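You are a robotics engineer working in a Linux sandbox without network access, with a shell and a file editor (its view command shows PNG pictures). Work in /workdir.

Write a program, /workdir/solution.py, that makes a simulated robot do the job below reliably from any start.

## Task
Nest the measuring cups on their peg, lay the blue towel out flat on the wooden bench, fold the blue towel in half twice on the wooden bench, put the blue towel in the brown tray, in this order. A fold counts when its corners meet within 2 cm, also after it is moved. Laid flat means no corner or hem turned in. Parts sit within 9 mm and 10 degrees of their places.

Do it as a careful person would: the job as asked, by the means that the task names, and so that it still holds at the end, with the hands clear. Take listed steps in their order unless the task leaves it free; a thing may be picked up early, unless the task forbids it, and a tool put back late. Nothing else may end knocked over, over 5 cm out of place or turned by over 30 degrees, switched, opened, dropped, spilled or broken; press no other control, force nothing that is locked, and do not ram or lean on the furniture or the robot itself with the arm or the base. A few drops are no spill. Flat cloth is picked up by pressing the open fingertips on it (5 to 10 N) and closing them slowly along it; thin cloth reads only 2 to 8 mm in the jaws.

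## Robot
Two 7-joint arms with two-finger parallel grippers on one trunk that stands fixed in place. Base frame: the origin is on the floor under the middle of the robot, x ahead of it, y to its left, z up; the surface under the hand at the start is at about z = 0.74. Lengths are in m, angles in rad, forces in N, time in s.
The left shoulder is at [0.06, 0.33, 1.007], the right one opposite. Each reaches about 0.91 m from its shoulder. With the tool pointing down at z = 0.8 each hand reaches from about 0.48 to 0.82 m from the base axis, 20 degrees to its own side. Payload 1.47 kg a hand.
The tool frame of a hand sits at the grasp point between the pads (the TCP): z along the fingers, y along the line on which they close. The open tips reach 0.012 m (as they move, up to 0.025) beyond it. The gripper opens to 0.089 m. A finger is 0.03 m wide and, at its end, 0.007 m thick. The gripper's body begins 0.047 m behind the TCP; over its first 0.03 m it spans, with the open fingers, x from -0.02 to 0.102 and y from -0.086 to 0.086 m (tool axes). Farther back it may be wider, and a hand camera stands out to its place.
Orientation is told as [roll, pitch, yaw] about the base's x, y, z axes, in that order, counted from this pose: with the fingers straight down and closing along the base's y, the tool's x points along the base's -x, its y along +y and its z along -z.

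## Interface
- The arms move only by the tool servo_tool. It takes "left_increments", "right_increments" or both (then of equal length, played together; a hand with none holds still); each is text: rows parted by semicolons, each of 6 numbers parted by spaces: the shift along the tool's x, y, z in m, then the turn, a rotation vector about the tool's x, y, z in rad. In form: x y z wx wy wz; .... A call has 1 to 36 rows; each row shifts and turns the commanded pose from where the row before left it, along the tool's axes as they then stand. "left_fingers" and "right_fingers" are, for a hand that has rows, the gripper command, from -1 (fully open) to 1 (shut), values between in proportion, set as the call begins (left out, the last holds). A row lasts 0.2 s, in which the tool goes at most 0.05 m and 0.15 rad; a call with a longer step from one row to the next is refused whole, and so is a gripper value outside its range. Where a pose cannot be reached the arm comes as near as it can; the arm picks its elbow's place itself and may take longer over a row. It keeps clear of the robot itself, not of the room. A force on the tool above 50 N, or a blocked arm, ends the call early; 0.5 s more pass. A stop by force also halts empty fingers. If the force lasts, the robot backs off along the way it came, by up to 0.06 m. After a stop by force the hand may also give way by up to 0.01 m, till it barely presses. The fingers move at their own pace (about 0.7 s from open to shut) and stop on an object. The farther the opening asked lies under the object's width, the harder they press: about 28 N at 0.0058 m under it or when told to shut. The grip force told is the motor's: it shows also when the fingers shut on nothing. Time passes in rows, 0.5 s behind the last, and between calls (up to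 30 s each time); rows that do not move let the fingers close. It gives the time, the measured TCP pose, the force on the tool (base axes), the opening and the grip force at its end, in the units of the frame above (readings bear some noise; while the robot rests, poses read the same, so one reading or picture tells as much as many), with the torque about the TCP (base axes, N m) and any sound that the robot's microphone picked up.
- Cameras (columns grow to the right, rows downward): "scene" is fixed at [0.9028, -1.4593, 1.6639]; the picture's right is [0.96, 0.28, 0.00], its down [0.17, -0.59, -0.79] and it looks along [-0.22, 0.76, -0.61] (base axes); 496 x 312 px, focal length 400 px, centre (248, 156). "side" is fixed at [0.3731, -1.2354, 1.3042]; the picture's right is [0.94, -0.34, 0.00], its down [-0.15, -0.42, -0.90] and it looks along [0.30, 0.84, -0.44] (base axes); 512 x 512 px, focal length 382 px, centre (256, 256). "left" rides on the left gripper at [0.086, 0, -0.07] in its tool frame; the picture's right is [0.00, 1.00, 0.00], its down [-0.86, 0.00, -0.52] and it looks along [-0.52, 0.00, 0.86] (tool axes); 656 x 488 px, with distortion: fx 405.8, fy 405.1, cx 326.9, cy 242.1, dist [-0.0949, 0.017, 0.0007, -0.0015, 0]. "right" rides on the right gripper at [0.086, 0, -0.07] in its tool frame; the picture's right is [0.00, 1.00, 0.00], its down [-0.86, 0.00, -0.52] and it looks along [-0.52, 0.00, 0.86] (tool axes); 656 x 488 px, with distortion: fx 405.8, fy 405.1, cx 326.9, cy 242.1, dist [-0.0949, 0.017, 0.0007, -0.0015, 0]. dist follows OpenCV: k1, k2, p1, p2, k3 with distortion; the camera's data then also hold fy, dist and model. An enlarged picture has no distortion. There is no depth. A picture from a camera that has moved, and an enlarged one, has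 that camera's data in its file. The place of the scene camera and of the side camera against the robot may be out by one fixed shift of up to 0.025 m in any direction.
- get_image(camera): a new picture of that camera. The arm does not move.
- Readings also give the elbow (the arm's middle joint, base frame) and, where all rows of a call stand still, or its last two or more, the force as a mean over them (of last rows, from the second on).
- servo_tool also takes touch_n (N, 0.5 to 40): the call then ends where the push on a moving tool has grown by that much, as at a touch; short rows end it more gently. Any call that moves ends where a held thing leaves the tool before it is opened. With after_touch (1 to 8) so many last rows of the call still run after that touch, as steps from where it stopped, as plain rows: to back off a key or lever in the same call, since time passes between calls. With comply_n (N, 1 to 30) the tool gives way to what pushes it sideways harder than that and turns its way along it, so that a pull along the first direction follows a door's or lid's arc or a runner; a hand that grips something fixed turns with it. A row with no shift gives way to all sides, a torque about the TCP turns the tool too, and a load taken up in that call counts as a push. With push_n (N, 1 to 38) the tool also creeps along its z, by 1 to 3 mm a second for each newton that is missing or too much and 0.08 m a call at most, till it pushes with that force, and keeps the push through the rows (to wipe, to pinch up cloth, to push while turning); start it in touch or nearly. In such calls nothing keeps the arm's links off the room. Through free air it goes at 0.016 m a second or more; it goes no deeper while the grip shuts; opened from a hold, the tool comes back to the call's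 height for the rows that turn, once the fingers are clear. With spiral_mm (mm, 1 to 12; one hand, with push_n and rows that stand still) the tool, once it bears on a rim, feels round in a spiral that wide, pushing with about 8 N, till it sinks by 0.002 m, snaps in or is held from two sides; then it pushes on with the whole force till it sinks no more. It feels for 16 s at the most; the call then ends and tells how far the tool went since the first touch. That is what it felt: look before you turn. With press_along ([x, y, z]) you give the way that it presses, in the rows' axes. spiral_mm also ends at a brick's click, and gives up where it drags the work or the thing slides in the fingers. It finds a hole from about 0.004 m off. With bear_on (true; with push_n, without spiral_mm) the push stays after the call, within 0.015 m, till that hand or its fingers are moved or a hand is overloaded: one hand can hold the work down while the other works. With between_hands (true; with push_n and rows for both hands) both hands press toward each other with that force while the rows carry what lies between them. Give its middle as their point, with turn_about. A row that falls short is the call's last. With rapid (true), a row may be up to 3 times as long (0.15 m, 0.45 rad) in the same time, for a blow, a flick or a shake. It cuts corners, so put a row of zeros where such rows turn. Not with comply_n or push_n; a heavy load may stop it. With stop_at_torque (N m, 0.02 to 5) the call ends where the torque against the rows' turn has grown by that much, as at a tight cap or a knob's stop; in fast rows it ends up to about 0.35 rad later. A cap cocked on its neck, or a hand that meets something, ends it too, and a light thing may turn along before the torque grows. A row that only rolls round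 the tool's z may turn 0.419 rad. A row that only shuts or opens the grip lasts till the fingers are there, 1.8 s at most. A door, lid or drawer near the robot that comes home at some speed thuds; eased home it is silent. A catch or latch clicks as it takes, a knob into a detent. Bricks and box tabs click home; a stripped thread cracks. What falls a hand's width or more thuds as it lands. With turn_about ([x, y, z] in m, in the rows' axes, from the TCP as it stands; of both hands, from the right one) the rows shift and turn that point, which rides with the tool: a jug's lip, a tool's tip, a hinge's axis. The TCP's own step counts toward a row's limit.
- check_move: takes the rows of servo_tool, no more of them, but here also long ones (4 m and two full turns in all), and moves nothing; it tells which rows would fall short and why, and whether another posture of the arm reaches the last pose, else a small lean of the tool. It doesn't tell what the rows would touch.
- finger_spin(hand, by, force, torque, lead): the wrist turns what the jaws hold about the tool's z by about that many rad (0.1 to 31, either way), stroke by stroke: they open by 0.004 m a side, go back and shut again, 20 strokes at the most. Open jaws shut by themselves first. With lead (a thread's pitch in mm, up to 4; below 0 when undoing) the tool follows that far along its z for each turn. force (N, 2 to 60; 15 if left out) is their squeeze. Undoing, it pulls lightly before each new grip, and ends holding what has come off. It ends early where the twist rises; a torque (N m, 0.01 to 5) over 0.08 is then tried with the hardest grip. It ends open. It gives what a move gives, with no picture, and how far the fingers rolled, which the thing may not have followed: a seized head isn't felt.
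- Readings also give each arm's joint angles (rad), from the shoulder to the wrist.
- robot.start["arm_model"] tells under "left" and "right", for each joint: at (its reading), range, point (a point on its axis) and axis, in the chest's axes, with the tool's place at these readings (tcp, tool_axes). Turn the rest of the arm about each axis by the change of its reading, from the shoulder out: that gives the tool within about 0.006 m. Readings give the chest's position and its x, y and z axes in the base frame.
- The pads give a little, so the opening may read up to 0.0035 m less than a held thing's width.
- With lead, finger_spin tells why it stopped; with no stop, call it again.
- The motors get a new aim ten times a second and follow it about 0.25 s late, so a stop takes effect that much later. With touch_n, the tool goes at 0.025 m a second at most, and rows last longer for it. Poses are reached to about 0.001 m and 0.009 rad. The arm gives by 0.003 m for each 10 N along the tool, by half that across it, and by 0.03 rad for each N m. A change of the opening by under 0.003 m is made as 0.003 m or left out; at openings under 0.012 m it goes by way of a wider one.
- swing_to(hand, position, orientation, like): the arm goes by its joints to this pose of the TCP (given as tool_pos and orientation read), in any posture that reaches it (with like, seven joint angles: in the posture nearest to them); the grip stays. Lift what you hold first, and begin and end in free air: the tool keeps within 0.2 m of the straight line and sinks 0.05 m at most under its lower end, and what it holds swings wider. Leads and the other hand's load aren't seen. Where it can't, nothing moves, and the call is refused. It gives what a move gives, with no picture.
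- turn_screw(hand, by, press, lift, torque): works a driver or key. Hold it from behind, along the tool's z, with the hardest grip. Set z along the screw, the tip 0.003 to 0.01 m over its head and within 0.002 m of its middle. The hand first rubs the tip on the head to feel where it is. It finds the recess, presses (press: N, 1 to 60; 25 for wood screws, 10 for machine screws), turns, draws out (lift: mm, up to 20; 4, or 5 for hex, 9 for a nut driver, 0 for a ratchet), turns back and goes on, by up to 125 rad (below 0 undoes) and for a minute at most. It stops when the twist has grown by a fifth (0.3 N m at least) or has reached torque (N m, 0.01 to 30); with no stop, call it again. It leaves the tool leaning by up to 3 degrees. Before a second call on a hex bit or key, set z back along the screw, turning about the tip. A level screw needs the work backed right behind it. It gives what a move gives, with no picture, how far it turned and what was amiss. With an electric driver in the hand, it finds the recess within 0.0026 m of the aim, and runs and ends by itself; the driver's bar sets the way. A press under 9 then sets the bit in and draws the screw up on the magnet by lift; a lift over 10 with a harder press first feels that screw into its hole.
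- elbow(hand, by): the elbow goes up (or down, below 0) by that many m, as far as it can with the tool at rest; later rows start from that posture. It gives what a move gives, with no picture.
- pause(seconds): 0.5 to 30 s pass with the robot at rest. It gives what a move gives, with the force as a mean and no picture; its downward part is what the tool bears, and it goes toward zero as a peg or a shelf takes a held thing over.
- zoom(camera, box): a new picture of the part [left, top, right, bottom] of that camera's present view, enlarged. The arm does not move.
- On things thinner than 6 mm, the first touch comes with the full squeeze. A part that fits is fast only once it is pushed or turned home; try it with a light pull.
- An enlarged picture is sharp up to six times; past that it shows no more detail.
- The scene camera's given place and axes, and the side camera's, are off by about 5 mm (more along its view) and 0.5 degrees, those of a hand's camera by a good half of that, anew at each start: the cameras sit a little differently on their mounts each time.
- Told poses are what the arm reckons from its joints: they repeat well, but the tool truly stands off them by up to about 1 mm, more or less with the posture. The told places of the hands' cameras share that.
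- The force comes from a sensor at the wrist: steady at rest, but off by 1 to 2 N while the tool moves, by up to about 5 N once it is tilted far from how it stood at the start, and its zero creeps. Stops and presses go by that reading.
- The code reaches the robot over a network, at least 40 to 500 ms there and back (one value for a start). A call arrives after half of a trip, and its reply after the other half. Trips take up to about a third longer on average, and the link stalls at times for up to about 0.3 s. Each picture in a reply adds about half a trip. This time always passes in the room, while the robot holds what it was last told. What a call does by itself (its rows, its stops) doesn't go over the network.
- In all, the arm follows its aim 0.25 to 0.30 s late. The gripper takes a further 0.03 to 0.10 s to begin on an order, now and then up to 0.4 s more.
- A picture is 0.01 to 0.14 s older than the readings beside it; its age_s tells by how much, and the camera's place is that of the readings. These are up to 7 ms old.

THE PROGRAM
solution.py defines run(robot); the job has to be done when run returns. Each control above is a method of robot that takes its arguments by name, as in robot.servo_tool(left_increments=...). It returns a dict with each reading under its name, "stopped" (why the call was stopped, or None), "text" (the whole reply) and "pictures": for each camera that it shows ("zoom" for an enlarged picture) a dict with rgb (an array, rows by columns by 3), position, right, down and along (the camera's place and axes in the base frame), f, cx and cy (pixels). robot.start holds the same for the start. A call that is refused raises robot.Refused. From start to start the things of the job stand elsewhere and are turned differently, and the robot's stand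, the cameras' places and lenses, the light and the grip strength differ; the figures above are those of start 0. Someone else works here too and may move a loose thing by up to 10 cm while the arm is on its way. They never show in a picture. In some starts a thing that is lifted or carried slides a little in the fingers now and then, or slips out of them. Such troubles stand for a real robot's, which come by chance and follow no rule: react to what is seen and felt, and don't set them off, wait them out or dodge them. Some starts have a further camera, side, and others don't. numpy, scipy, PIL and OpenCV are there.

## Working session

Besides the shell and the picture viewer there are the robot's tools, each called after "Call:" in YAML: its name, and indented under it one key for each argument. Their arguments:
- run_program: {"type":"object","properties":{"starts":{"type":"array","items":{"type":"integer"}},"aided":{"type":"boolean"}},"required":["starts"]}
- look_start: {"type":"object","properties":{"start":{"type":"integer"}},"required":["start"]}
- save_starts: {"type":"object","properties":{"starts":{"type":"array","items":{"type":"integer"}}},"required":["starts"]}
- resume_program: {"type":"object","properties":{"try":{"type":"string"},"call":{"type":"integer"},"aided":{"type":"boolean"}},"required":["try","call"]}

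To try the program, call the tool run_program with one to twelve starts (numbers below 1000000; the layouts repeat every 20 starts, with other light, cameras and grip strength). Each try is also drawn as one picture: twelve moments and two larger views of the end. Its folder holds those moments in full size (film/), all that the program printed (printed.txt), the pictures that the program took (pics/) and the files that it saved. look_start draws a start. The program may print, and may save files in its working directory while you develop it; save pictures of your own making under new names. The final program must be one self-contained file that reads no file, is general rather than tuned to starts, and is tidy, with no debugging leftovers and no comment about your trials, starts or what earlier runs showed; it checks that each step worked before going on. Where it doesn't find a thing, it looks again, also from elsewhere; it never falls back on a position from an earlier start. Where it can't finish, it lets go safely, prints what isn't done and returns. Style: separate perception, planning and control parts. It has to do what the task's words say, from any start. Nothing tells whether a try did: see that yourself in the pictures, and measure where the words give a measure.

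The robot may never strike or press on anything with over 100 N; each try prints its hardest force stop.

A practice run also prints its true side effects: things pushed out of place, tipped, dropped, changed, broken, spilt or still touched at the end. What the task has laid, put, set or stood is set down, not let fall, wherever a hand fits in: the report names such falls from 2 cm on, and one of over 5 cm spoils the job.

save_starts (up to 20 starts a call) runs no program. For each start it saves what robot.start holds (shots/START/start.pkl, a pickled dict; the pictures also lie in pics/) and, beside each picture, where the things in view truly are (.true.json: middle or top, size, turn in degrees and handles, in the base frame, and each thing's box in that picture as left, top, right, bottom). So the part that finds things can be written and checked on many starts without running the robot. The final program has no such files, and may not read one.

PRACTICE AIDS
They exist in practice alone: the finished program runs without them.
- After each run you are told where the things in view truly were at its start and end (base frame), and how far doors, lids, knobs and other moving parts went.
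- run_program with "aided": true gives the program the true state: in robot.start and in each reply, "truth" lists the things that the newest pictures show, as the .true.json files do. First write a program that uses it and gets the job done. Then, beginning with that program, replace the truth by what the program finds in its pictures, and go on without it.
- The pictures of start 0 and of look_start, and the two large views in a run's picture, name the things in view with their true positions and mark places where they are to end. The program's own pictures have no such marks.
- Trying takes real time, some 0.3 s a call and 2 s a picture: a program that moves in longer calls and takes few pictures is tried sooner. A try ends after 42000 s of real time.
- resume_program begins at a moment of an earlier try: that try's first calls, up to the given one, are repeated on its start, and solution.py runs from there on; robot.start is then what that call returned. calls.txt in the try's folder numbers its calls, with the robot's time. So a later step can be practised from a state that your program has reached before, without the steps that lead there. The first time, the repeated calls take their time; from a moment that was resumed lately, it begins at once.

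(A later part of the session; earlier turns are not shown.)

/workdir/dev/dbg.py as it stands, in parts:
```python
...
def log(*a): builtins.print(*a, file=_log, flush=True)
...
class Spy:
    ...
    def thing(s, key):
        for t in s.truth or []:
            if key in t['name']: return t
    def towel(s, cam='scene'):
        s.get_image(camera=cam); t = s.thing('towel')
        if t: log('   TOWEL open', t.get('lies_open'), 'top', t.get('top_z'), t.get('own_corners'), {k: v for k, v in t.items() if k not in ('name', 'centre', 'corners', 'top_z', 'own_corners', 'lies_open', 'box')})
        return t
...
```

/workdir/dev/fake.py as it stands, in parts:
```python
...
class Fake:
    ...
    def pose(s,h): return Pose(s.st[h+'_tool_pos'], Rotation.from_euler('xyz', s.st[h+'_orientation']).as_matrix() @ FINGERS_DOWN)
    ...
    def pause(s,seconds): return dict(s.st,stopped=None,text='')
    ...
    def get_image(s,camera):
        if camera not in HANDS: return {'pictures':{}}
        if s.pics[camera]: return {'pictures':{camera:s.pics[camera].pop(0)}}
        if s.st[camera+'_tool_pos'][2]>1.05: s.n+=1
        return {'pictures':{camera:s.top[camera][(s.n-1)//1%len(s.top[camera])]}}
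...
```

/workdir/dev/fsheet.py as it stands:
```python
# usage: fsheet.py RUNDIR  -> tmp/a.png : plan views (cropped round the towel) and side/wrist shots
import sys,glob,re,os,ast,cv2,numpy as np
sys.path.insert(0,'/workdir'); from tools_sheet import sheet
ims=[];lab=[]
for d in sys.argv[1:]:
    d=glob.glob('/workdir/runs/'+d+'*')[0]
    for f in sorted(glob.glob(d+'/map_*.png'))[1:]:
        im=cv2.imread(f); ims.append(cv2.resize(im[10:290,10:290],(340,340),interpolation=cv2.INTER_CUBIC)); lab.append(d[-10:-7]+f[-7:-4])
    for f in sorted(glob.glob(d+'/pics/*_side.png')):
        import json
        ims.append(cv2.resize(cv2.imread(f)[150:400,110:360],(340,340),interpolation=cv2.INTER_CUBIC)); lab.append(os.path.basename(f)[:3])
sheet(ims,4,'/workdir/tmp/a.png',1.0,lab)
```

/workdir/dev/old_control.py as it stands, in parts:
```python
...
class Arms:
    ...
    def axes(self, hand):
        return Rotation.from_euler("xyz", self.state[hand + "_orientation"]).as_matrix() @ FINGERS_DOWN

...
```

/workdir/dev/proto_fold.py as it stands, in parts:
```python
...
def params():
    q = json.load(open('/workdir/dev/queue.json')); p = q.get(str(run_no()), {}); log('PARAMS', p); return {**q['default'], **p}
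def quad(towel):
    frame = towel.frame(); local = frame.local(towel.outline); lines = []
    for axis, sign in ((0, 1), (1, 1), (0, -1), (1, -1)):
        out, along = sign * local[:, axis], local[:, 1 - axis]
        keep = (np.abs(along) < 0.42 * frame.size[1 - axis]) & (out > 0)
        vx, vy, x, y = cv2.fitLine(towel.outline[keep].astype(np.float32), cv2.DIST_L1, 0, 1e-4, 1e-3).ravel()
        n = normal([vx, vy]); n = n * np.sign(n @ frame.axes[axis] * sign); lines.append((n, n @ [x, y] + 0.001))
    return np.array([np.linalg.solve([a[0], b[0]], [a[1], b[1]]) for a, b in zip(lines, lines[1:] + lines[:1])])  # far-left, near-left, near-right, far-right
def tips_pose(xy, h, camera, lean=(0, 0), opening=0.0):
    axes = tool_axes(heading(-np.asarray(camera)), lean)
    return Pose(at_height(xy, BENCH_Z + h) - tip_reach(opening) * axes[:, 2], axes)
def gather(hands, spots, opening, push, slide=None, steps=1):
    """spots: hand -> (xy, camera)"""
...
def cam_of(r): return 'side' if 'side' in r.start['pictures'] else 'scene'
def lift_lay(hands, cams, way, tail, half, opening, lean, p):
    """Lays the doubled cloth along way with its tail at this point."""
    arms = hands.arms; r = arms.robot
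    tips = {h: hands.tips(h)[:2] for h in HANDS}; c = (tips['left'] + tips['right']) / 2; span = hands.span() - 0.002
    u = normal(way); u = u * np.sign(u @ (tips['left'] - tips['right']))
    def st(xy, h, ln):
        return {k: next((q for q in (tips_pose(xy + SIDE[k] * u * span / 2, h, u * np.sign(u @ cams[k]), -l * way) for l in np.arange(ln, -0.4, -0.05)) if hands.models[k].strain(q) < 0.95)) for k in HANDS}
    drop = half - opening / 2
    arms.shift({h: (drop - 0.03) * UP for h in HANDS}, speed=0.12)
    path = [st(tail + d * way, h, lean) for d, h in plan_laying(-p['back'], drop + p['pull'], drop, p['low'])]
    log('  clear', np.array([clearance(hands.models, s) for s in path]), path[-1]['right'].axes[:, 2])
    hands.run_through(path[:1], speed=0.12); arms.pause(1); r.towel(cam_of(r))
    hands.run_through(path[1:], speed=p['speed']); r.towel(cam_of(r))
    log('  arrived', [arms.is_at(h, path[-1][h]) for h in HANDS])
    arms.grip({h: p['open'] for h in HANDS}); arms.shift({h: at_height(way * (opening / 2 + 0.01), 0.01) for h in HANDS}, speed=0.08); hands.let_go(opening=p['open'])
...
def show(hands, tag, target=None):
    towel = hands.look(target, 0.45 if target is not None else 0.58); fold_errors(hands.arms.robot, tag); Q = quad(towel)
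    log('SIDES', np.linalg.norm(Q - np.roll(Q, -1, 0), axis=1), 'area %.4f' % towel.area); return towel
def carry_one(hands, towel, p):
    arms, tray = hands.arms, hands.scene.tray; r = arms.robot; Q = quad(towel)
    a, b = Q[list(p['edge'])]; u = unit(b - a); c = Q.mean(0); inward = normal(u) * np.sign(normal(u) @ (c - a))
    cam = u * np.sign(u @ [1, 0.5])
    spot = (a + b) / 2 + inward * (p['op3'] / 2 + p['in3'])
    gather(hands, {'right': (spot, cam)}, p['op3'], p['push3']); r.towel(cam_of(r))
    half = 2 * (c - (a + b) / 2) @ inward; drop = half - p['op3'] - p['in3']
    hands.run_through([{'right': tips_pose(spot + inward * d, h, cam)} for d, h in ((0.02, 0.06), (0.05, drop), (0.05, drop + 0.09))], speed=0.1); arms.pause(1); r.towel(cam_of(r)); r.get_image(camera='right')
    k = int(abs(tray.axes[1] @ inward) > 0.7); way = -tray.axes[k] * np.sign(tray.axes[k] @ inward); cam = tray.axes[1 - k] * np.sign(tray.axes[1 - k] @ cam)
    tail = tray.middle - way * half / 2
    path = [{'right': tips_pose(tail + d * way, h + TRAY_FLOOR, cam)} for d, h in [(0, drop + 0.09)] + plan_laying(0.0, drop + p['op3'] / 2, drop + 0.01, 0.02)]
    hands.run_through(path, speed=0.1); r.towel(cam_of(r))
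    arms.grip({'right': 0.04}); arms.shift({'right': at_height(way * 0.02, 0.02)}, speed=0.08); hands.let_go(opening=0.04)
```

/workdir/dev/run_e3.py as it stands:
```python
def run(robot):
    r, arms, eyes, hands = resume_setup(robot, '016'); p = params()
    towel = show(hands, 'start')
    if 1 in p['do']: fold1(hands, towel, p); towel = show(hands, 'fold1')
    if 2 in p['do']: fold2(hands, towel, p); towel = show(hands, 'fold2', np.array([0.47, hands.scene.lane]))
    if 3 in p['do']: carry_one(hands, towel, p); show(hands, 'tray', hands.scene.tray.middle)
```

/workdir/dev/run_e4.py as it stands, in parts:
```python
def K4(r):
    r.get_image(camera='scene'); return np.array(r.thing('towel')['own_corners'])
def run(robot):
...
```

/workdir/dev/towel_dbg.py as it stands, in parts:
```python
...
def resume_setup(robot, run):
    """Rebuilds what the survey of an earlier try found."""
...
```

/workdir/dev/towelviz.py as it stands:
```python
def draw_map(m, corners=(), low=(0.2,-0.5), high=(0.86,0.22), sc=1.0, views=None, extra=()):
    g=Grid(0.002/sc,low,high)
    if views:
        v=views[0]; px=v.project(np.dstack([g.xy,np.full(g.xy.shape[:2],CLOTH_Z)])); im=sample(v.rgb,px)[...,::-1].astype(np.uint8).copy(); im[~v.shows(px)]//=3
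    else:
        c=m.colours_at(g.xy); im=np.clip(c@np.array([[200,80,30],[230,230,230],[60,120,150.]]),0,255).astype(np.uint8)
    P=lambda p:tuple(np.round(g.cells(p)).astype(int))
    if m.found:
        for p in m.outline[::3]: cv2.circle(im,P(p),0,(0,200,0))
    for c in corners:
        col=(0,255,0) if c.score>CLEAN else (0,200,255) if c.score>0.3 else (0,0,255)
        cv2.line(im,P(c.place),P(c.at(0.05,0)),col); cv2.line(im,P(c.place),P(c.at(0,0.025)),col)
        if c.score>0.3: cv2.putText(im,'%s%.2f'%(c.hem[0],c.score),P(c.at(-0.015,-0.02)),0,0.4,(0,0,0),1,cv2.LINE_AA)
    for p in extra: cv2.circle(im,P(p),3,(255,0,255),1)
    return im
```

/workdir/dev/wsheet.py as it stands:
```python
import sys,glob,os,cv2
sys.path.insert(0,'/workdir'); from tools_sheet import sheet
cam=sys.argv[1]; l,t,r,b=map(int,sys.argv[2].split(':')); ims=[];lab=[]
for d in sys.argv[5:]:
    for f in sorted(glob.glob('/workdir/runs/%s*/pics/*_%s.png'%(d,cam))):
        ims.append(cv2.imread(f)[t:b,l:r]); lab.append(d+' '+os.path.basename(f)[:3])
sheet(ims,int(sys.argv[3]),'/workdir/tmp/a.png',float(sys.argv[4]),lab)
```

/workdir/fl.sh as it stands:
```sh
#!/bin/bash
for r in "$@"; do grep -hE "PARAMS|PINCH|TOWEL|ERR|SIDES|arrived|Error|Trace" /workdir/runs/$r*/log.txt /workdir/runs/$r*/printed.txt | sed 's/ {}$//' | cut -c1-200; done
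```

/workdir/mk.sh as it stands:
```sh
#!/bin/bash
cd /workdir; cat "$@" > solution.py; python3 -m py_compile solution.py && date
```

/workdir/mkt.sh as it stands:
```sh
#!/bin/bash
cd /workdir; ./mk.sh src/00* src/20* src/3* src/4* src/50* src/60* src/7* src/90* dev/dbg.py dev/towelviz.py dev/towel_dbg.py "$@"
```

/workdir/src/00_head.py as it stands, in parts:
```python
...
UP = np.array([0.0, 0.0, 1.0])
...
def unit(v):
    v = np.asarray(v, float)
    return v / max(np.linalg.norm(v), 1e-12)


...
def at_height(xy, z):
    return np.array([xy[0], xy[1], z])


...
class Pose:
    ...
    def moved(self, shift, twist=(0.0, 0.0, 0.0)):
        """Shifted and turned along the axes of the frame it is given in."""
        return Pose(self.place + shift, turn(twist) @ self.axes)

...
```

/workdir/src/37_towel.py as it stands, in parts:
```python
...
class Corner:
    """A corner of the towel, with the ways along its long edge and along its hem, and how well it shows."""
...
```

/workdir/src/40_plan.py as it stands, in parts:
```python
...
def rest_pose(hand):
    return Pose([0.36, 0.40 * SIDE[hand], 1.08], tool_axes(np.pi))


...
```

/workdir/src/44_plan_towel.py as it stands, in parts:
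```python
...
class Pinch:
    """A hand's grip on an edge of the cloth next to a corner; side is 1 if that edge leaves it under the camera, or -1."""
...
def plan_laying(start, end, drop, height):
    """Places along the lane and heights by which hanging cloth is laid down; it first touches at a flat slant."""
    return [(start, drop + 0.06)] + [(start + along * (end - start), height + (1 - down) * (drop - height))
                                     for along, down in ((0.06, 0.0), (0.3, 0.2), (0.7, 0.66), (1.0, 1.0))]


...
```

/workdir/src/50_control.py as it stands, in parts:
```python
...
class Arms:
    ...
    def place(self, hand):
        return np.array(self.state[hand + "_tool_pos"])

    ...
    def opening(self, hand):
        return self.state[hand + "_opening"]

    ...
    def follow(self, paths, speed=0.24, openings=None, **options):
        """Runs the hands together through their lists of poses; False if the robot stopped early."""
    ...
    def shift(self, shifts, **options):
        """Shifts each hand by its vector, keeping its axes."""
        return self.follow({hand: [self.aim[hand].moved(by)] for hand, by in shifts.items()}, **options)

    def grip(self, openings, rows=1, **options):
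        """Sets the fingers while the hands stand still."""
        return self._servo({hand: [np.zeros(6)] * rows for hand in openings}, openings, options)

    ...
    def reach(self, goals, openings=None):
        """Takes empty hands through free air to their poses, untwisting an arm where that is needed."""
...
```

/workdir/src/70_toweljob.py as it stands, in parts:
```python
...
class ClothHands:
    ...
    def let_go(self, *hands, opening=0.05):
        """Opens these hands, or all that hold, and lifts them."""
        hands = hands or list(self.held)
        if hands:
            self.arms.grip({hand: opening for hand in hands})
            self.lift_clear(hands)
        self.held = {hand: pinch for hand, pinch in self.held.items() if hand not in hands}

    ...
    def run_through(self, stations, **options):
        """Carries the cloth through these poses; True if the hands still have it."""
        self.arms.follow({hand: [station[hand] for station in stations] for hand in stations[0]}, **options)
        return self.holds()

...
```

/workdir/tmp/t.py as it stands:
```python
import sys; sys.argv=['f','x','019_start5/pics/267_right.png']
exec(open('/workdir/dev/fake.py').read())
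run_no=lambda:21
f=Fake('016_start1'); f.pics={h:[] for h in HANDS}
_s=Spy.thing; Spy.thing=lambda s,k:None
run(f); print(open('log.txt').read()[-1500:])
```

View /workdir/tmp/a.png

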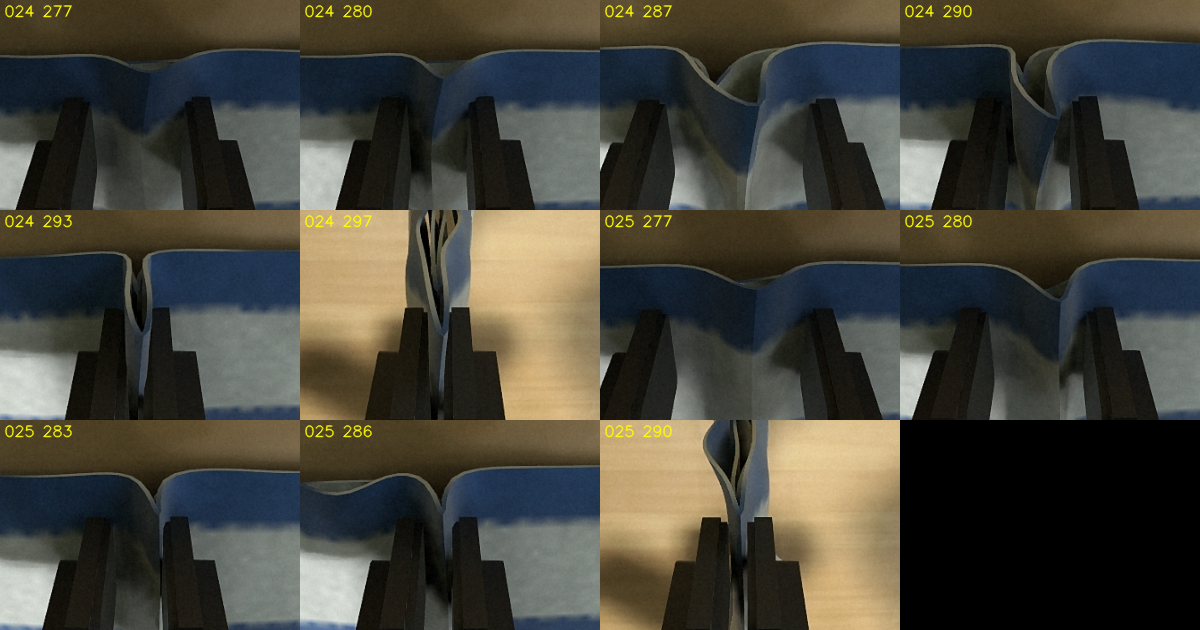

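```bash
cd /workdir && python3 - <<'E'
s=open('dev/proto_fold.py').read()
s=s.replace("""    path = [st(tail + d * way, h, lean) for d, h in plan_laying(-p['back'], drop + p['pull'], drop, p['low'])]""",
"""    run = p['back'] + drop
    path = [st(tail + (a * run - p['back']) * way, h, lean) for a, h in ((0, drop + 0.03), (0.05, drop + 0.01), (0.5, drop - 0.045), (0.85, 0.035), (1, p['low']))]""")
a=s.index("    half = 2 * (c - (a + b) / 2)"); 
s=s[:a]+"""    half = 2 * (c - (a + b) / 2) @ inward; drop = half - p['op3'] - p['in3']
    hands.run_through([{'right': tips_pose(spot + inward * d, h, cam)} for d, h in ((0.02, 0.06), (0.05, drop), (0.05, drop + 0.07))], speed=0.1); arms.pause(1); r.towel(cam_of(r)); r.get_image(camera='right')
    k = int(abs(tray.axes[1] @ inward) > 0.7); way = -tray.axes[k] * np.sign(tray.axes[k] @ inward); cam = tray.axes[1 - k] * np.sign(tray.axes[1 - k] @ cam)
    rim = tray.middle - way * tray.size[k] / 2; end = tray.size[k] / 2 - half / 2 + drop
    hands.run_through([{'right': tips_pose(rim + d * way, h, cam)} for d, h in [(-0.05, drop + 0.07), (-0.05, drop + 0.01)]], speed=0.2)
    hands.run_through([{'right': tips_pose(rim + d * way, h, cam)} for d, h in [(0.02, drop - 0.01), (0.08, 0.075), (end - 0.01, 0.04), (end, 0.022)]], speed=0.08); r.towel(cam_of(r))
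    if p['spread']:
        arms.grip({'right': 0.0}, rows=4, push_n=p['spread'])
        arms.follow({'right': [arms.aim['right'].moved(at_height(way * p['op3'] / 2, 0))]}, speed=0.04, openings={'right': p['op3']}, push_n=p['spread'])
    else:
        arms.grip({'right': 0.04}); arms.shift({'right': at_height(way * 0.02, 0.02)}, speed=0.08)
    hands.let_go(opening=0.05)
"""
open('dev/proto_fold.py','w').write(s)
import json; q=json.load(open('/workdir/dev/queue.json'))
q['default'].update(op1=0.05,op2=0.048,op3=0.05,push1=7,push2=7,push3=7,back=0.09,spread=3,in3=0.012)
q['26']={'do':[2,3]}
json.dump(q,open('/workdir/dev/queue.json','w'))
E
./mkt.sh dev/proto_fold.py dev/run_e3.py;  python3 tmp/t.py | grep -E "OUT|Error"; grep clear tmp/fake_start1/log.txt
```

```text
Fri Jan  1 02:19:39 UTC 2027
OUT OF REACH right [0.602 0.007 0.9  ] [-0.134 -0.316 -0.939]
  clear [0.059 0.059 0.059 0.059 0.059] [ 0.316 -0.134 -0.939]
  clear [0.033 0.033 0.033 0.033 0.033] [-0.134 -0.316 -0.939]
```

Call:
resume_program:
  try: "019_start5"
  call: 227
  aided: true

```text
start 5: the program ran to its end; ended at 514 s after 43 calls; force stops 0; side effects: none; picture: runs/026_start5/film.png
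truly, at the start (base frame, m): teal measuring cup middle [0.367, 0.225, 0.784], turned -28.0 degrees; yellow measuring cup middle [0.42, 0.469, 0.772], turned 180.0 degrees; pink measuring cup middle [0.514, 0.297, 0.772], turned 175.0 degrees; orange measuring cup middle [0.704, 0.246, 0.757], turned 71.0 degrees; white measuring cup middle [0.582, 0.455, 0.772], turned 111.0 degrees; blue towel middle [0.445, -0.039, 0.761], its own corners [[0.532, -0.132, 0.741], [0.459, 0.016, 0.741], [0.516, 0.082, 0.755], [0.341, -0.14, 0.741]], 29% lying open; wooden bench top [0.615, -0.06, 0.74], turned -90.0 degrees; linen tray top [0.395, -0.432, 0.746], turned -91.0 degrees; cup board middle [0.468, 0.34, 0.746], turned -95.0 degrees
truly, at the end (base frame, m): teal measuring cup middle [0.366, 0.227, 0.784], turned -29.0 degrees; yellow measuring cup middle [0.364, 0.223, 0.777], turned -30.0 degrees; pink measuring cup middle [0.363, 0.219, 0.782], turned -29.0 degrees; orange measuring cup middle [0.36, 0.218, 0.787], turned -27.0 degrees; white measuring cup middle [0.359, 0.216, 0.792], turned -28.0 degrees; blue towel middle [0.382, -0.473, 0.764], its own corners [[0.396, -0.36, 0.747], [0.441, -0.53, 0.748], [0.434, -0.53, 0.771], [0.435, -0.411, 0.747]], 16% lying open; wooden bench top [0.615, -0.06, 0.74], turned -90.0 degrees; linen tray top [0.395, -0.432, 0.746], turned -91.0 degrees; brown tray middle [0.395, -0.432, 0.757], turned -91.0 degrees; cup board middle [0.468, 0.34, 0.746], turned -95.0 degrees
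```

```bash
cd /workdir; ./fl.sh 026; python3 dev/fsheet.py 026
```

```text
PARAMS {'do': [2, 3]}
   TOWEL open 0.53 top 0.758 [[0.627, 0.086, 0.748], [0.634, 0.083, 0.747], [0.625, -0.249, 0.757], [0.633, -0.242, 0.742]]
ERR start pairs [-7.  3.  1.] [  8.   7. -15.] max4 335 top 0.758
SIDES [0.235 0.338 0.23  0.338] area 0.0784
  PINCH True {'left': 0.0052, 'right': 0.0052}
   TOWEL open 0.07 top 0.932 [[0.511, -0.279, 0.766], [0.512, -0.284, 0.775], [0.499, -0.304, 0.768], [0.505, -0.288, 0.764]]
   TOWEL open 0.26 top 0.774 [[0.544, -0.202, 0.741], [0.556, -0.189, 0.741], [0.541, -0.206, 0.755], [0.541, -0.205, 0.741]]
  arrived [True, True]
   TOWEL open 0.27 top 0.759 [[0.544, -0.202, 0.741], [0.556, -0.189, 0.741], [0.541, -0.206, 0.755], [0.541, -0.205, 0.741]]
ERR fold2 pairs [-12. -13.   0.] [  0.   1. -14.] max4 27 top 0.759
SIDES [0.232 0.176 0.239 0.175] area 0.0412
  PINCH True {'right': 0.0023}
   TOWEL open 0.25 top 0.776 [[0.547, -0.199, 0.741], [0.559, -0.185, 0.742], [0.552, -0.184, 0.759], [0.543, -0.201, 0.741]]
   TOWEL open 0.15 top 0.942 [[0.543, -0.178, 0.741], [0.574, -0.078, 0.741], [0.512, -0.123, 0.795], [0.54, -0.181, 0.741]]
   TOWEL open 0.15 top 0.811 [[0.396, -0.36, 0.747], [0.441, -0.53, 0.749], [0.434, -0.528, 0.772], [0.435, -0.41, 0.747]]
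   TOWEL open 0.16 top 0.811 [[0.396, -0.36, 0.747], [0.441, -0.53, 0.748], [0.434, -0.53, 0.771], [0.435, -0.411, 0.747]]
ERR tray pairs [-45. 170.  -1.] [  1. 119. -24.] max4 176 top 0.811
SIDES [0.122 0.186 0.204 0.135] area 0.0263
```

View /workdir/tmp/a.png

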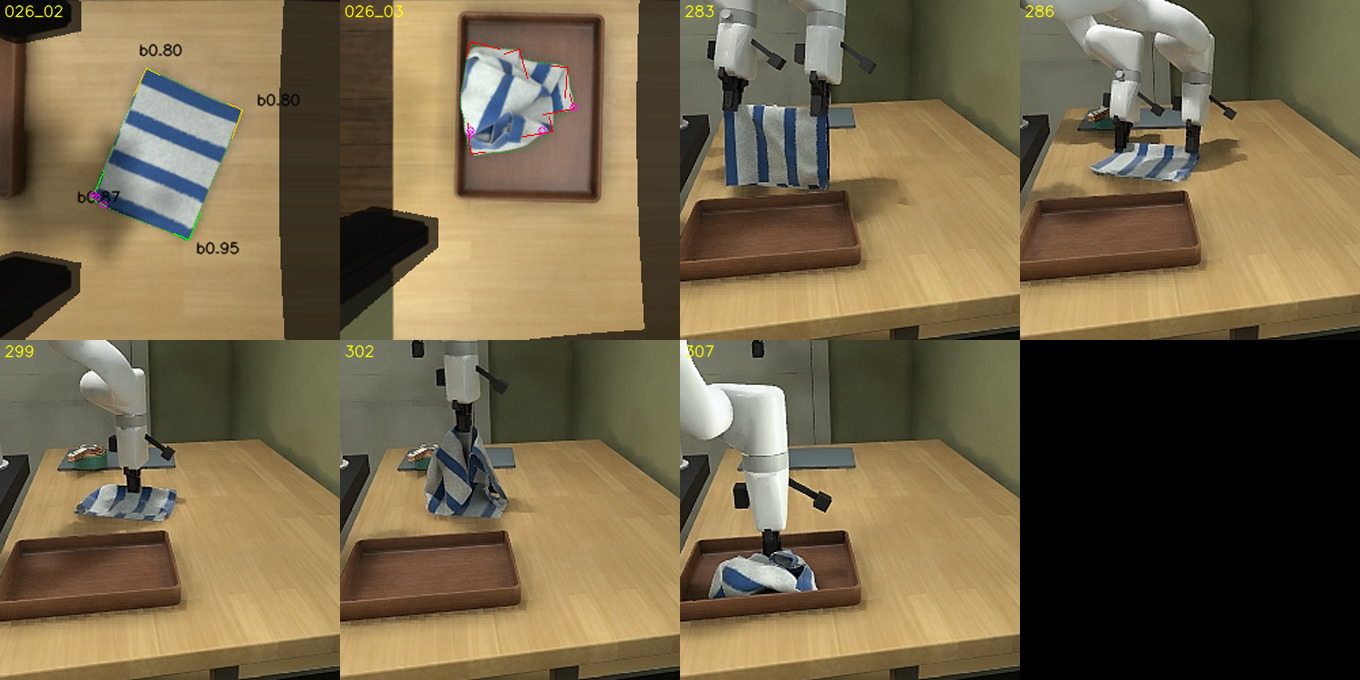

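```bash
cd /workdir && grep -nE "^LOOK|TOWEL" runs/026_start5/log.txt | cut -c1-60; grep -E "^#(1[0-9]|2[0-9]) " runs/026_start5/log.txt | cut -c1-60 | tr '\n' ';'; python3 - <<'E'
s=open('/workdir/dev/proto_fold.py').read()
s=s.replace("""    gather(hands, {'right': (spot, cam)}, p['op3'], p['push3']); r.towel(cam_of(r))
    half = 2 * (c - (a + b) / 2) @ inward; drop = half - p['op3'] - p['in3']
""","""    half = 2 * (c - (a + b) / 2) @ inward; drop = half - p['op3'] - p['in3']
    if p['tilt']:
        P = tips_pose(spot, p['op3'] / 2 * p['tilt'] + 0.001, cam, p['tilt'] * inward, p['op3'])
        arms.reach({'right': P.moved(0.08 * UP), 'left': rest_pose('left')}, {'right': p['op3']})
        arms.follow({'right': [P.moved(0.01 * UP)]}, speed=0.1); arms.grip({'right': p['op3']}, rows=4, push_n=p['push3']); r.get_image(camera='right')
        log('  PINCH at', arms.place('right') - P.place, np.round(arms.pose('right').axes.T @ arms.state['right_moment'], 3))
        for w in p['via']:
            by = at_height(inward, 0) * p['follow'] * (arms.opening('right') - w) / 2
            arms.follow({'right': [arms.aim['right'].moved(by)] * (1 if w else 3)}, openings={'right': w}, push_n=p['push3']); r.get_image(camera='right'); r.towel()
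        hands.held['right'] = Pinch('right', Corner(spot, inward, cam), 1, 0.03); arms.shift({'right': 0.02 * UP}, speed=0.1); log('  PINCH', arms.opening('right')); r.get_image(camera='right')
        if arms.opening('right') < 0.005: return
    else:
        gather(hands, {'right': (spot, cam)}, p['op3'], p['push3']); r.towel(cam_of(r))
""")
open('/workdir/dev/proto_fold.py','w').write(s)
import json; q=json.load(open('/workdir/dev/queue.json'))
q['default'].update(tilt=0.22,via=[0.03,0.016,0],follow=1)
q['27']={'do':[3],'op3':0.045,'in3':-0.015,'push3':5,'spread':0}
json.dump(q,open('/workdir/dev/queue.json','w'))
E
./mkt.sh dev/proto_fold.py dev/run_e3.py
```

```text
4:LOOK 1 call 2 t=444 held {} area 0.078 open 0.53 [('0.95',
6:   TOWEL open 0.53 top 0.758 [[0.627, 0.086, 0.748], [0.63
23:   TOWEL open 0.07 top 0.932 [[0.511, -0.279, 0.766], [0.
26:   TOWEL open 0.26 top 0.774 [[0.544, -0.202, 0.741], [0.
34:LOOK 2 call 22 t=478 held {} area 0.041 open 0.27 [('0.95
36:   TOWEL open 0.27 top 0.759 [[0.544, -0.202, 0.741], [0.
46:   TOWEL open 0.25 top 0.776 [[0.547, -0.199, 0.741], [0.
50:   TOWEL open 0.15 top 0.942 [[0.543, -0.178, 0.741], [0.
55:   TOWEL open 0.15 top 0.811 [[0.396, -0.36, 0.747], [0.4
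62:LOOK 3 call 42 t=514 held {} area 0.026 open 0.16 [] [[0.
64:   TOWEL open 0.16 top 0.811 [[0.396, -0.36, 0.747], [0.4
#10 t=458.7 w=8 servo[1]  l [ 0.427 -0.081  0.783] [ 0.   -0;#11 t=460.3 w=8 servo[5]  l [ 0.427 -0.081  0.896] [-0.   -0;#12 t=463.1 w=13 servo[10]  l [ 0.323 -0.194  0.94 ] [0.35 0;#13 t=464.7 w=8 pause[] seconds=1 l [ 0.323 -0.194  0.939] [;#14 get_image side;#15 t=469.6 w=26 servo[17]  l [0.414 0.021 0.779] [ 0.35 -0.;#16 get_image side;#17 t=470.9 w=4 servo[1] left_fin=0.1 right_fi=0.1 l [0.414 ;#18 t=472.1 w=1 servo[3]  l [0.427 0.052 0.789] [ 0.35 -0.  ;#19 t=472.9 w=1 servo[1] left_fin=0.1 right_fi=0.1 l [0.427 ;#20 t=474.2 w=1 servo[3]  l [0.427 0.053 0.899] [ 0.35 -0.  ;#21 t=478.5 w=3 servo[18] right_fi=-1.0 left_fin=-1.0 l [0.3;#22 get_image right;#23 get_image scene;#24 t=483.2 w=3 servo[18] right_fi=-0.13 l [0.36 0.4  1.08] ;#25 t=484.8 w=2 servo[5]  r [ 0.494 -0.04   0.772] [0.   0. ;#26 t=486.2 w=5 servo[4] push_n=7 right_fi=-0.13 r [ 0.495 -;#27 t=492.4 w=30 servo[4] push_n=7 right_fi=1.0 r [ 0.496 -0;#28 t=493.2 w=4 servo[1]  r [ 0.494 -0.039  0.783] [ 0.   -0;#29 get_image side;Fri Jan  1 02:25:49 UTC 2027
```

Call:
resume_program:
  try: "026_start5"
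  call: 248
  aided: true

```text
start 5: the program crashed; ended at 505 s after 24 calls; force stops 0; side effects: blue towel is still touched; picture: runs/027_start5/film.png
truly, at the start (base frame, m): teal measuring cup middle [0.367, 0.225, 0.784], turned -28.0 degrees; yellow measuring cup middle [0.42, 0.469, 0.772], turned 180.0 degrees; pink measuring cup middle [0.514, 0.297, 0.772], turned 175.0 degrees; orange measuring cup middle [0.704, 0.246, 0.757], turned 71.0 degrees; white measuring cup middle [0.582, 0.455, 0.772], turned 111.0 degrees; blue towel middle [0.445, -0.039, 0.761], its own corners [[0.532, -0.132, 0.741], [0.459, 0.016, 0.741], [0.516, 0.082, 0.755], [0.341, -0.14, 0.741]], 29% lying open; wooden bench top [0.615, -0.06, 0.74], turned -90.0 degrees; linen tray top [0.395, -0.432, 0.746], turned -91.0 degrees; cup board middle [0.468, 0.34, 0.746], turned -95.0 degrees
truly, at the end (base frame, m): teal measuring cup middle [0.366, 0.227, 0.784], turned -29.0 degrees; yellow measuring cup middle [0.364, 0.223, 0.777], turned -30.0 degrees; pink measuring cup middle [0.363, 0.219, 0.782], turned -29.0 degrees; orange measuring cup middle [0.36, 0.218, 0.787], turned -27.0 degrees; white measuring cup middle [0.359, 0.216, 0.792], turned -28.0 degrees; blue towel middle [0.474, -0.096, 0.747], its own corners [[0.542, -0.209, 0.741], [0.554, -0.195, 0.742], [0.539, -0.212, 0.755], [0.538, -0.211, 0.741]], 25% lying open; wooden bench top [0.615, -0.06, 0.74], turned -90.0 degrees; linen tray top [0.395, -0.432, 0.746], turned -91.0 degrees; cup board middle [0.468, 0.34, 0.746], turned -95.0 degrees; brown tray middle [0.395, -0.432, 0.757], turned -91.0 degrees
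Traceback (most recent call last):
  File "solution.py", line 2167, in run
    if 3 in p['do']: carry_one(hands, towel, p); show(hands, 'tray', hands.scene.tray.middle)
                                                 ~~~~^^^^^^^^^^^^^^^^^^^^^^^^^^^^^^^^^^^^^^^^
  File "solution.py", line 2131, in show
    towel = hands.look(target, 0.45 if target is not None else 0.58); fold_errors(hands.arms.robot, tag); Q = quad(towel)
                                                                                                              ~~~~^^^^^^^
  File "solution.py", line 2082, in quad
    frame = towel.frame(); local = frame.local(towel.outline); lines = []
  File "solution.py", line 791, in frame
    middle, size, angle = cv2.minAreaRect(self.outline.astype(np.float32))
                                          ^^^^^^^^^^^^
AttributeError: 'TowelMap' object has no attribute 'outline'
```

```bash
cd /workdir; ./fl.sh 027; python3 dev/wsheet.py right 150:100:510:400 4 0.9 027; cp tmp/a.png tmp/b.png; python3 dev/fsheet.py 027; cat > dev/stack.py <<'E'
import cv2,numpy as np
a=[cv2.imread('/workdir/tmp/%s.png'%n) for n in 'ba']; w=max(i.shape[1] for i in a)
cv2.imwrite('/workdir/tmp/a.png',np.vstack([np.pad(i,((0,0),(0,w-i.shape[1]),(0,0))) for i in a]))
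E
python3 dev/stack.py
```

```text
PARAMS {'do': [3], 'op3': 0.045, 'in3': -0.015, 'push3': 5, 'spread': 0}
   TOWEL open 0.27 top 0.759 [[0.544, -0.202, 0.741], [0.556, -0.189, 0.741], [0.541, -0.206, 0.755], [0.541, -0.205, 0.741]]
ERR start pairs [-12. -13.   0.] [  0.   1. -14.] max4 27 top 0.759
SIDES [0.233 0.176 0.241 0.176] area 0.0414
  PINCH at [-0.    -0.002  0.002] [-0.054  0.136 -0.011]
   TOWEL open 0.27 top 0.759 [[0.544, -0.202, 0.741], [0.556, -0.189, 0.741], [0.541, -0.206, 0.755], [0.541, -0.205, 0.741]]
   TOWEL open 0.26 top 0.758 [[0.544, -0.202, 0.741], [0.556, -0.189, 0.741], [0.541, -0.206, 0.755], [0.541, -0.205, 0.741]]
   TOWEL open 0.26 top 0.761 [[0.542, -0.209, 0.741], [0.554, -0.195, 0.742], [0.539, -0.213, 0.755], [0.538, -0.211, 0.741]]
  PINCH 0.0041
   TOWEL open 0.25 top 0.779 [[0.542, -0.209, 0.741], [0.554, -0.195, 0.742], [0.539, -0.212, 0.755], [0.538, -0.211, 0.741]]
ERR tray pairs [-12. -14.  -1.] [ -1.   1. -14.] max4 26 top 0.779
Traceback (most recent call last):
AttributeError: 'TowelMap' object has no attribute 'outline'
```

View /workdir/tmp/a.png

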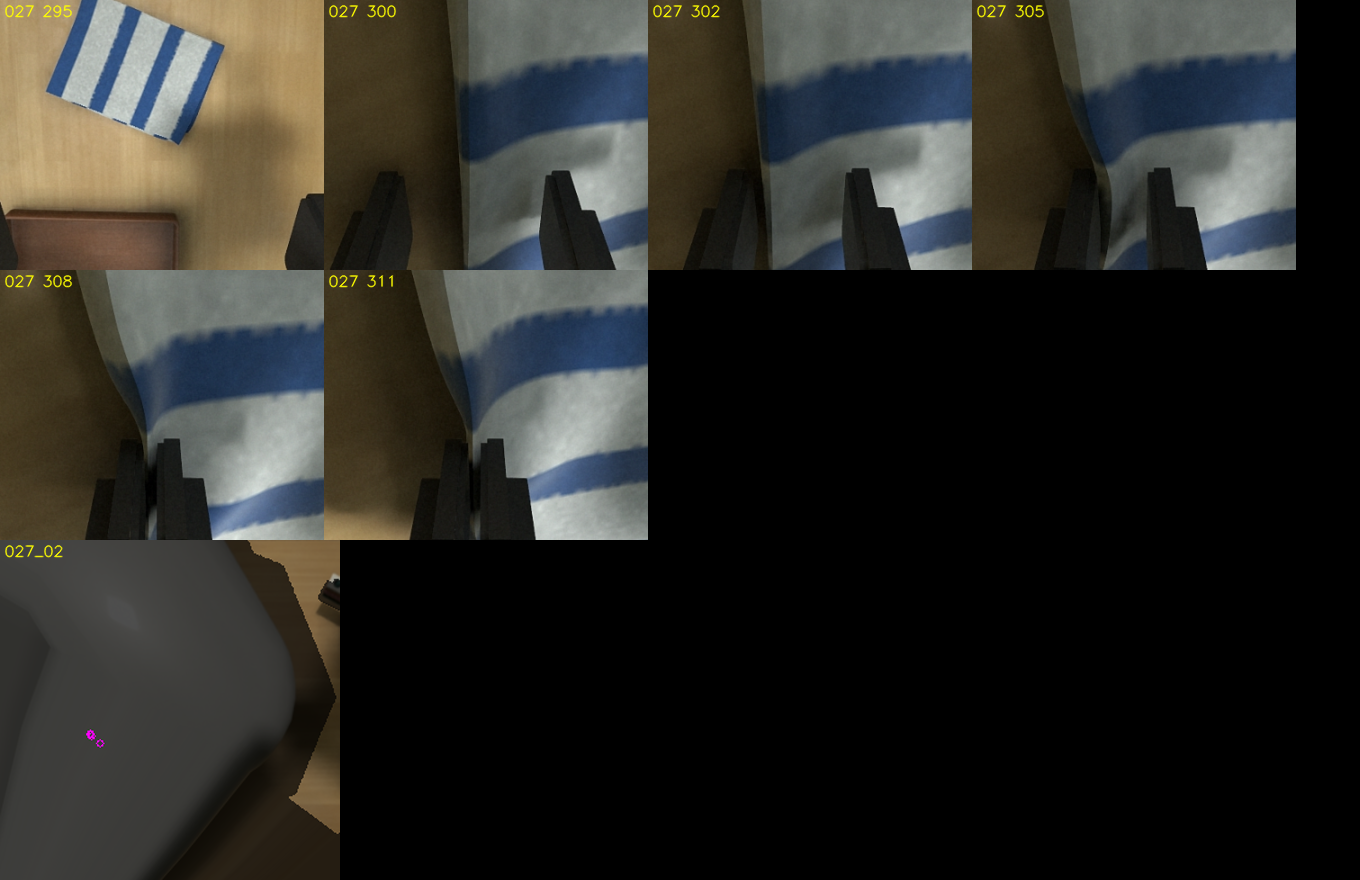

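```bash
cd /workdir && python3 - <<'E'
s=open('/workdir/dev/proto_fold.py').read()
s=s.replace("< 0.005: return","< 0.003: return").replace("drop = half - p['op3'] - p['in3']","drop = half - 0.024").replace("r.get_image(camera='right'); r.towel()\n","\n")
open('/workdir/dev/proto_fold.py','w').write(s)
import json; q=json.load(open('/workdir/dev/queue.json'))
q['default'].update(op3=0.045,in3=-0.015,push3=5,spread=0)
q['28']={'do':[3]}
json.dump(q,open('/workdir/dev/queue.json','w'))
E
./mkt.sh dev/proto_fold.py dev/run_e3.py
```

```text
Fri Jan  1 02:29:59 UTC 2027
```

Call:
resume_program:
  try: "026_start5"
  call: 248
  aided: true

```text
start 5: the program ran to its end; ended at 517 s after 26 calls; force stops 0; side effects: none; picture: runs/028_start5/film.png
truly, at the start (base frame, m): teal measuring cup middle [0.367, 0.225, 0.784], turned -28.0 degrees; yellow measuring cup middle [0.42, 0.469, 0.772], turned 180.0 degrees; pink measuring cup middle [0.514, 0.297, 0.772], turned 175.0 degrees; orange measuring cup middle [0.704, 0.246, 0.757], turned 71.0 degrees; white measuring cup middle [0.582, 0.455, 0.772], turned 111.0 degrees; blue towel middle [0.445, -0.039, 0.761], its own corners [[0.532, -0.132, 0.741], [0.459, 0.016, 0.741], [0.516, 0.082, 0.755], [0.341, -0.14, 0.741]], 29% lying open; wooden bench top [0.615, -0.06, 0.74], turned -90.0 degrees; linen tray top [0.395, -0.432, 0.746], turned -91.0 degrees; cup board middle [0.468, 0.34, 0.746], turned -95.0 degrees
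truly, at the end (base frame, m): teal measuring cup middle [0.366, 0.227, 0.784], turned -29.0 degrees; yellow measuring cup middle [0.364, 0.223, 0.777], turned -30.0 degrees; pink measuring cup middle [0.363, 0.219, 0.782], turned -29.0 degrees; orange measuring cup middle [0.36, 0.218, 0.787], turned -27.0 degrees; white measuring cup middle [0.359, 0.216, 0.792], turned -28.0 degrees; blue towel middle [0.395, -0.438, 0.752], its own corners [[0.491, -0.505, 0.747], [0.465, -0.522, 0.75], [0.488, -0.53, 0.77], [0.487, -0.523, 0.747]], 26% lying open; wooden bench top [0.615, -0.06, 0.74], turned -90.0 degrees; linen tray top [0.395, -0.432, 0.746], turned -91.0 degrees; brown tray middle [0.395, -0.432, 0.757], turned -91.0 degrees; cup board middle [0.468, 0.34, 0.746], turned -95.0 degrees
```

```bash
cd /workdir; ./fl.sh 028; python3 dev/fsheet.py 028
```

```text
PARAMS {'do': [3]}
   TOWEL open 0.27 top 0.759 [[0.544, -0.202, 0.741], [0.556, -0.189, 0.741], [0.541, -0.206, 0.755], [0.541, -0.205, 0.741]]
ERR start pairs [-12. -13.   0.] [  0.   1. -14.] max4 27 top 0.759
SIDES [0.233 0.176 0.241 0.176] area 0.0414
  PINCH at [-0.001 -0.001  0.001] [-0.08   0.126 -0.013]
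  PINCH 0.0043
   TOWEL open 0.07 top 0.979 [[0.553, -0.065, 0.798], [0.561, -0.054, 0.803], [0.552, -0.103, 0.803], [0.544, -0.085, 0.796]]
   TOWEL open 0.24 top 0.778 [[0.49, -0.505, 0.747], [0.466, -0.522, 0.75], [0.488, -0.53, 0.77], [0.486, -0.522, 0.747]]
   TOWEL open 0.26 top 0.771 [[0.491, -0.505, 0.747], [0.465, -0.522, 0.75], [0.488, -0.53, 0.77], [0.487, -0.523, 0.747]]
ERR tray pairs [26. 17. -3.] [ -1.   7. -23.] max4 34 top 0.771
SIDES [0.25  0.188 0.222 0.19 ] area 0.0450
```

View /workdir/tmp/a.png

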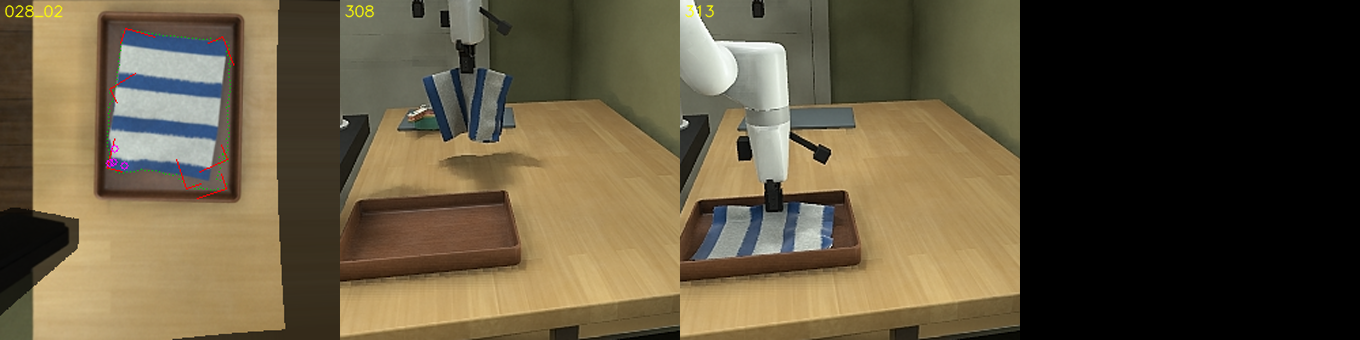

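```bash
cd /workdir && cat > dev/run_e5.py <<'E'
def K4(r):
    r.get_image(camera='scene'); return np.array(r.thing('towel')['own_corners'])
def run(robot):
    r, arms, eyes, hands = resume_setup(robot, '016'); p = params()
    towel = show(hands, 'start', np.array([0.475, hands.scene.lane])); Q = quad(towel); u = unit(Q[0] - Q[1]); v = unit(Q[0] - Q[3])
    def rep(tag):
        K = K4(r); log('  PINCH', tag, np.round(np.c_[(K[:, :2] - Q[3]) @ u, (K[:, :2] - Q[3]) @ v, K[:, 2] - 0.741] * 1000).tolist(), r.thing('towel')['top_z'])
    def press(xy, cam, push, wait=0, stroke=None, opening=0.0):
        P = tips_pose(xy, 0.004, cam, opening=opening); arms.reach({'right': P.moved(0.05 * UP), 'left': rest_pose('left')}, {'right': opening})
        arms.follow({'right': [P.moved(0.006 * UP)]}, speed=0.1); arms.grip({'right': opening}, rows=4 + wait * 5, push_n=push)
        if stroke is not None: arms.shift({'right': at_height(stroke, 0)}, speed=0.04, push_n=push)
        arms.shift({'right': 0.05 * UP}, speed=0.1); arms.pause(0.5)
    rep('start'); r.zoom(camera='side', box=[200, 270, 290, 340])
    press(Q[3] - 0.016 * u + 0.016 * v, u, 8); rep('press 8')
    press(Q[3] - 0.016 * u + 0.016 * v, u, 25, 5); rep('press 25')
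    for s in (0.02, 0.11):
        press(Q[0] - s * u - 0.008 * v, u, 5); rep('spine')
    press(Q[0] - 0.02 * u - 0.035 * v, u, 2, stroke=0.04 * v); rep('stroke spine')
    arms.pause(20); rep('wait')
E
./mkt.sh dev/proto_fold.py dev/run_e5.py
```

```text
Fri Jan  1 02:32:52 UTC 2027
```

Call:
resume_program:
  try: "026_start5"
  call: 248
  aided: true

```text
start 5: the program ran to its end; ended at 548 s after 38 calls; force stops 0; side effects: none; picture: runs/029_start5/film.png
truly, at the start (base frame, m): teal measuring cup middle [0.367, 0.225, 0.784], turned -28.0 degrees; yellow measuring cup middle [0.42, 0.469, 0.772], turned 180.0 degrees; pink measuring cup middle [0.514, 0.297, 0.772], turned 175.0 degrees; orange measuring cup middle [0.704, 0.246, 0.757], turned 71.0 degrees; white measuring cup middle [0.582, 0.455, 0.772], turned 111.0 degrees; blue towel middle [0.445, -0.039, 0.761], its own corners [[0.532, -0.132, 0.741], [0.459, 0.016, 0.741], [0.516, 0.082, 0.755], [0.341, -0.14, 0.741]], 29% lying open; wooden bench top [0.615, -0.06, 0.74], turned -90.0 degrees; linen tray top [0.395, -0.432, 0.746], turned -91.0 degrees; cup board middle [0.468, 0.34, 0.746], turned -95.0 degrees
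truly, at the end (base frame, m): teal measuring cup middle [0.366, 0.227, 0.784], turned -29.0 degrees; yellow measuring cup middle [0.364, 0.223, 0.777], turned -30.0 degrees; pink measuring cup middle [0.363, 0.219, 0.782], turned -29.0 degrees; orange measuring cup middle [0.36, 0.218, 0.787], turned -27.0 degrees; white measuring cup middle [0.359, 0.216, 0.792], turned -28.0 degrees; blue towel middle [0.48, -0.087, 0.744], its own corners [[0.548, -0.201, 0.741], [0.56, -0.187, 0.742], [0.561, -0.195, 0.753], [0.544, -0.204, 0.741]], 28% lying open; wooden bench top [0.615, -0.06, 0.74], turned -90.0 degrees; linen tray top [0.395, -0.432, 0.746], turned -91.0 degrees; cup board middle [0.468, 0.34, 0.746], turned -95.0 degrees; brown tray middle [0.395, -0.432, 0.757], turned -91.0 degrees
```

```bash
cd /workdir; ./fl.sh 029; ls runs/029_start5/pics | grep -i -E "zoom|side"
```

```text
PARAMS
   TOWEL open 0.27 top 0.759 [[0.544, -0.202, 0.741], [0.556, -0.189, 0.741], [0.541, -0.206, 0.755], [0.541, -0.205, 0.741]]
ERR start pairs [-12. -13.   0.] [  0.   1. -14.] max4 27 top 0.759
SIDES [0.231 0.176 0.24  0.175] area 0.0412
  PINCH start [[-10.0, 8.0, 0.0], [-4.0, 25.0, 0.0], [-11.0, 3.0, 14.0], [-12.0, 4.0, 0.0]] 0.759
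  PINCH press 8 [[-10.0, 8.0, 0.0], [-4.0, 25.0, 1.0], [-10.0, 4.0, 12.0], [-12.0, 4.0, 0.0]] 0.759
  PINCH press 25 [[-7.0, 9.0, 0.0], [-2.0, 27.0, 1.0], [-8.0, 5.0, 11.0], [-9.0, 6.0, 0.0]] 0.759
  PINCH spine [[-7.0, 10.0, 0.0], [-1.0, 28.0, 1.0], [-8.0, 6.0, 11.0], [-9.0, 6.0, 0.0]] 0.759
  PINCH spine [[-7.0, 10.0, 0.0], [-1.0, 28.0, 1.0], [-8.0, 6.0, 11.0], [-9.0, 6.0, 0.0]] 0.759
  PINCH stroke spine [[-7.0, 10.0, 0.0], [-1.0, 28.0, 1.0], [3.0, 21.0, 12.0], [-9.0, 6.0, 0.0]] 0.772
  PINCH wait [[-7.0, 10.0, 0.0], [-1.0, 28.0, 1.0], [3.0, 21.0, 12.0], [-9.0, 6.0, 0.0]] 0.772
298_zoom.json
298_zoom.png
```

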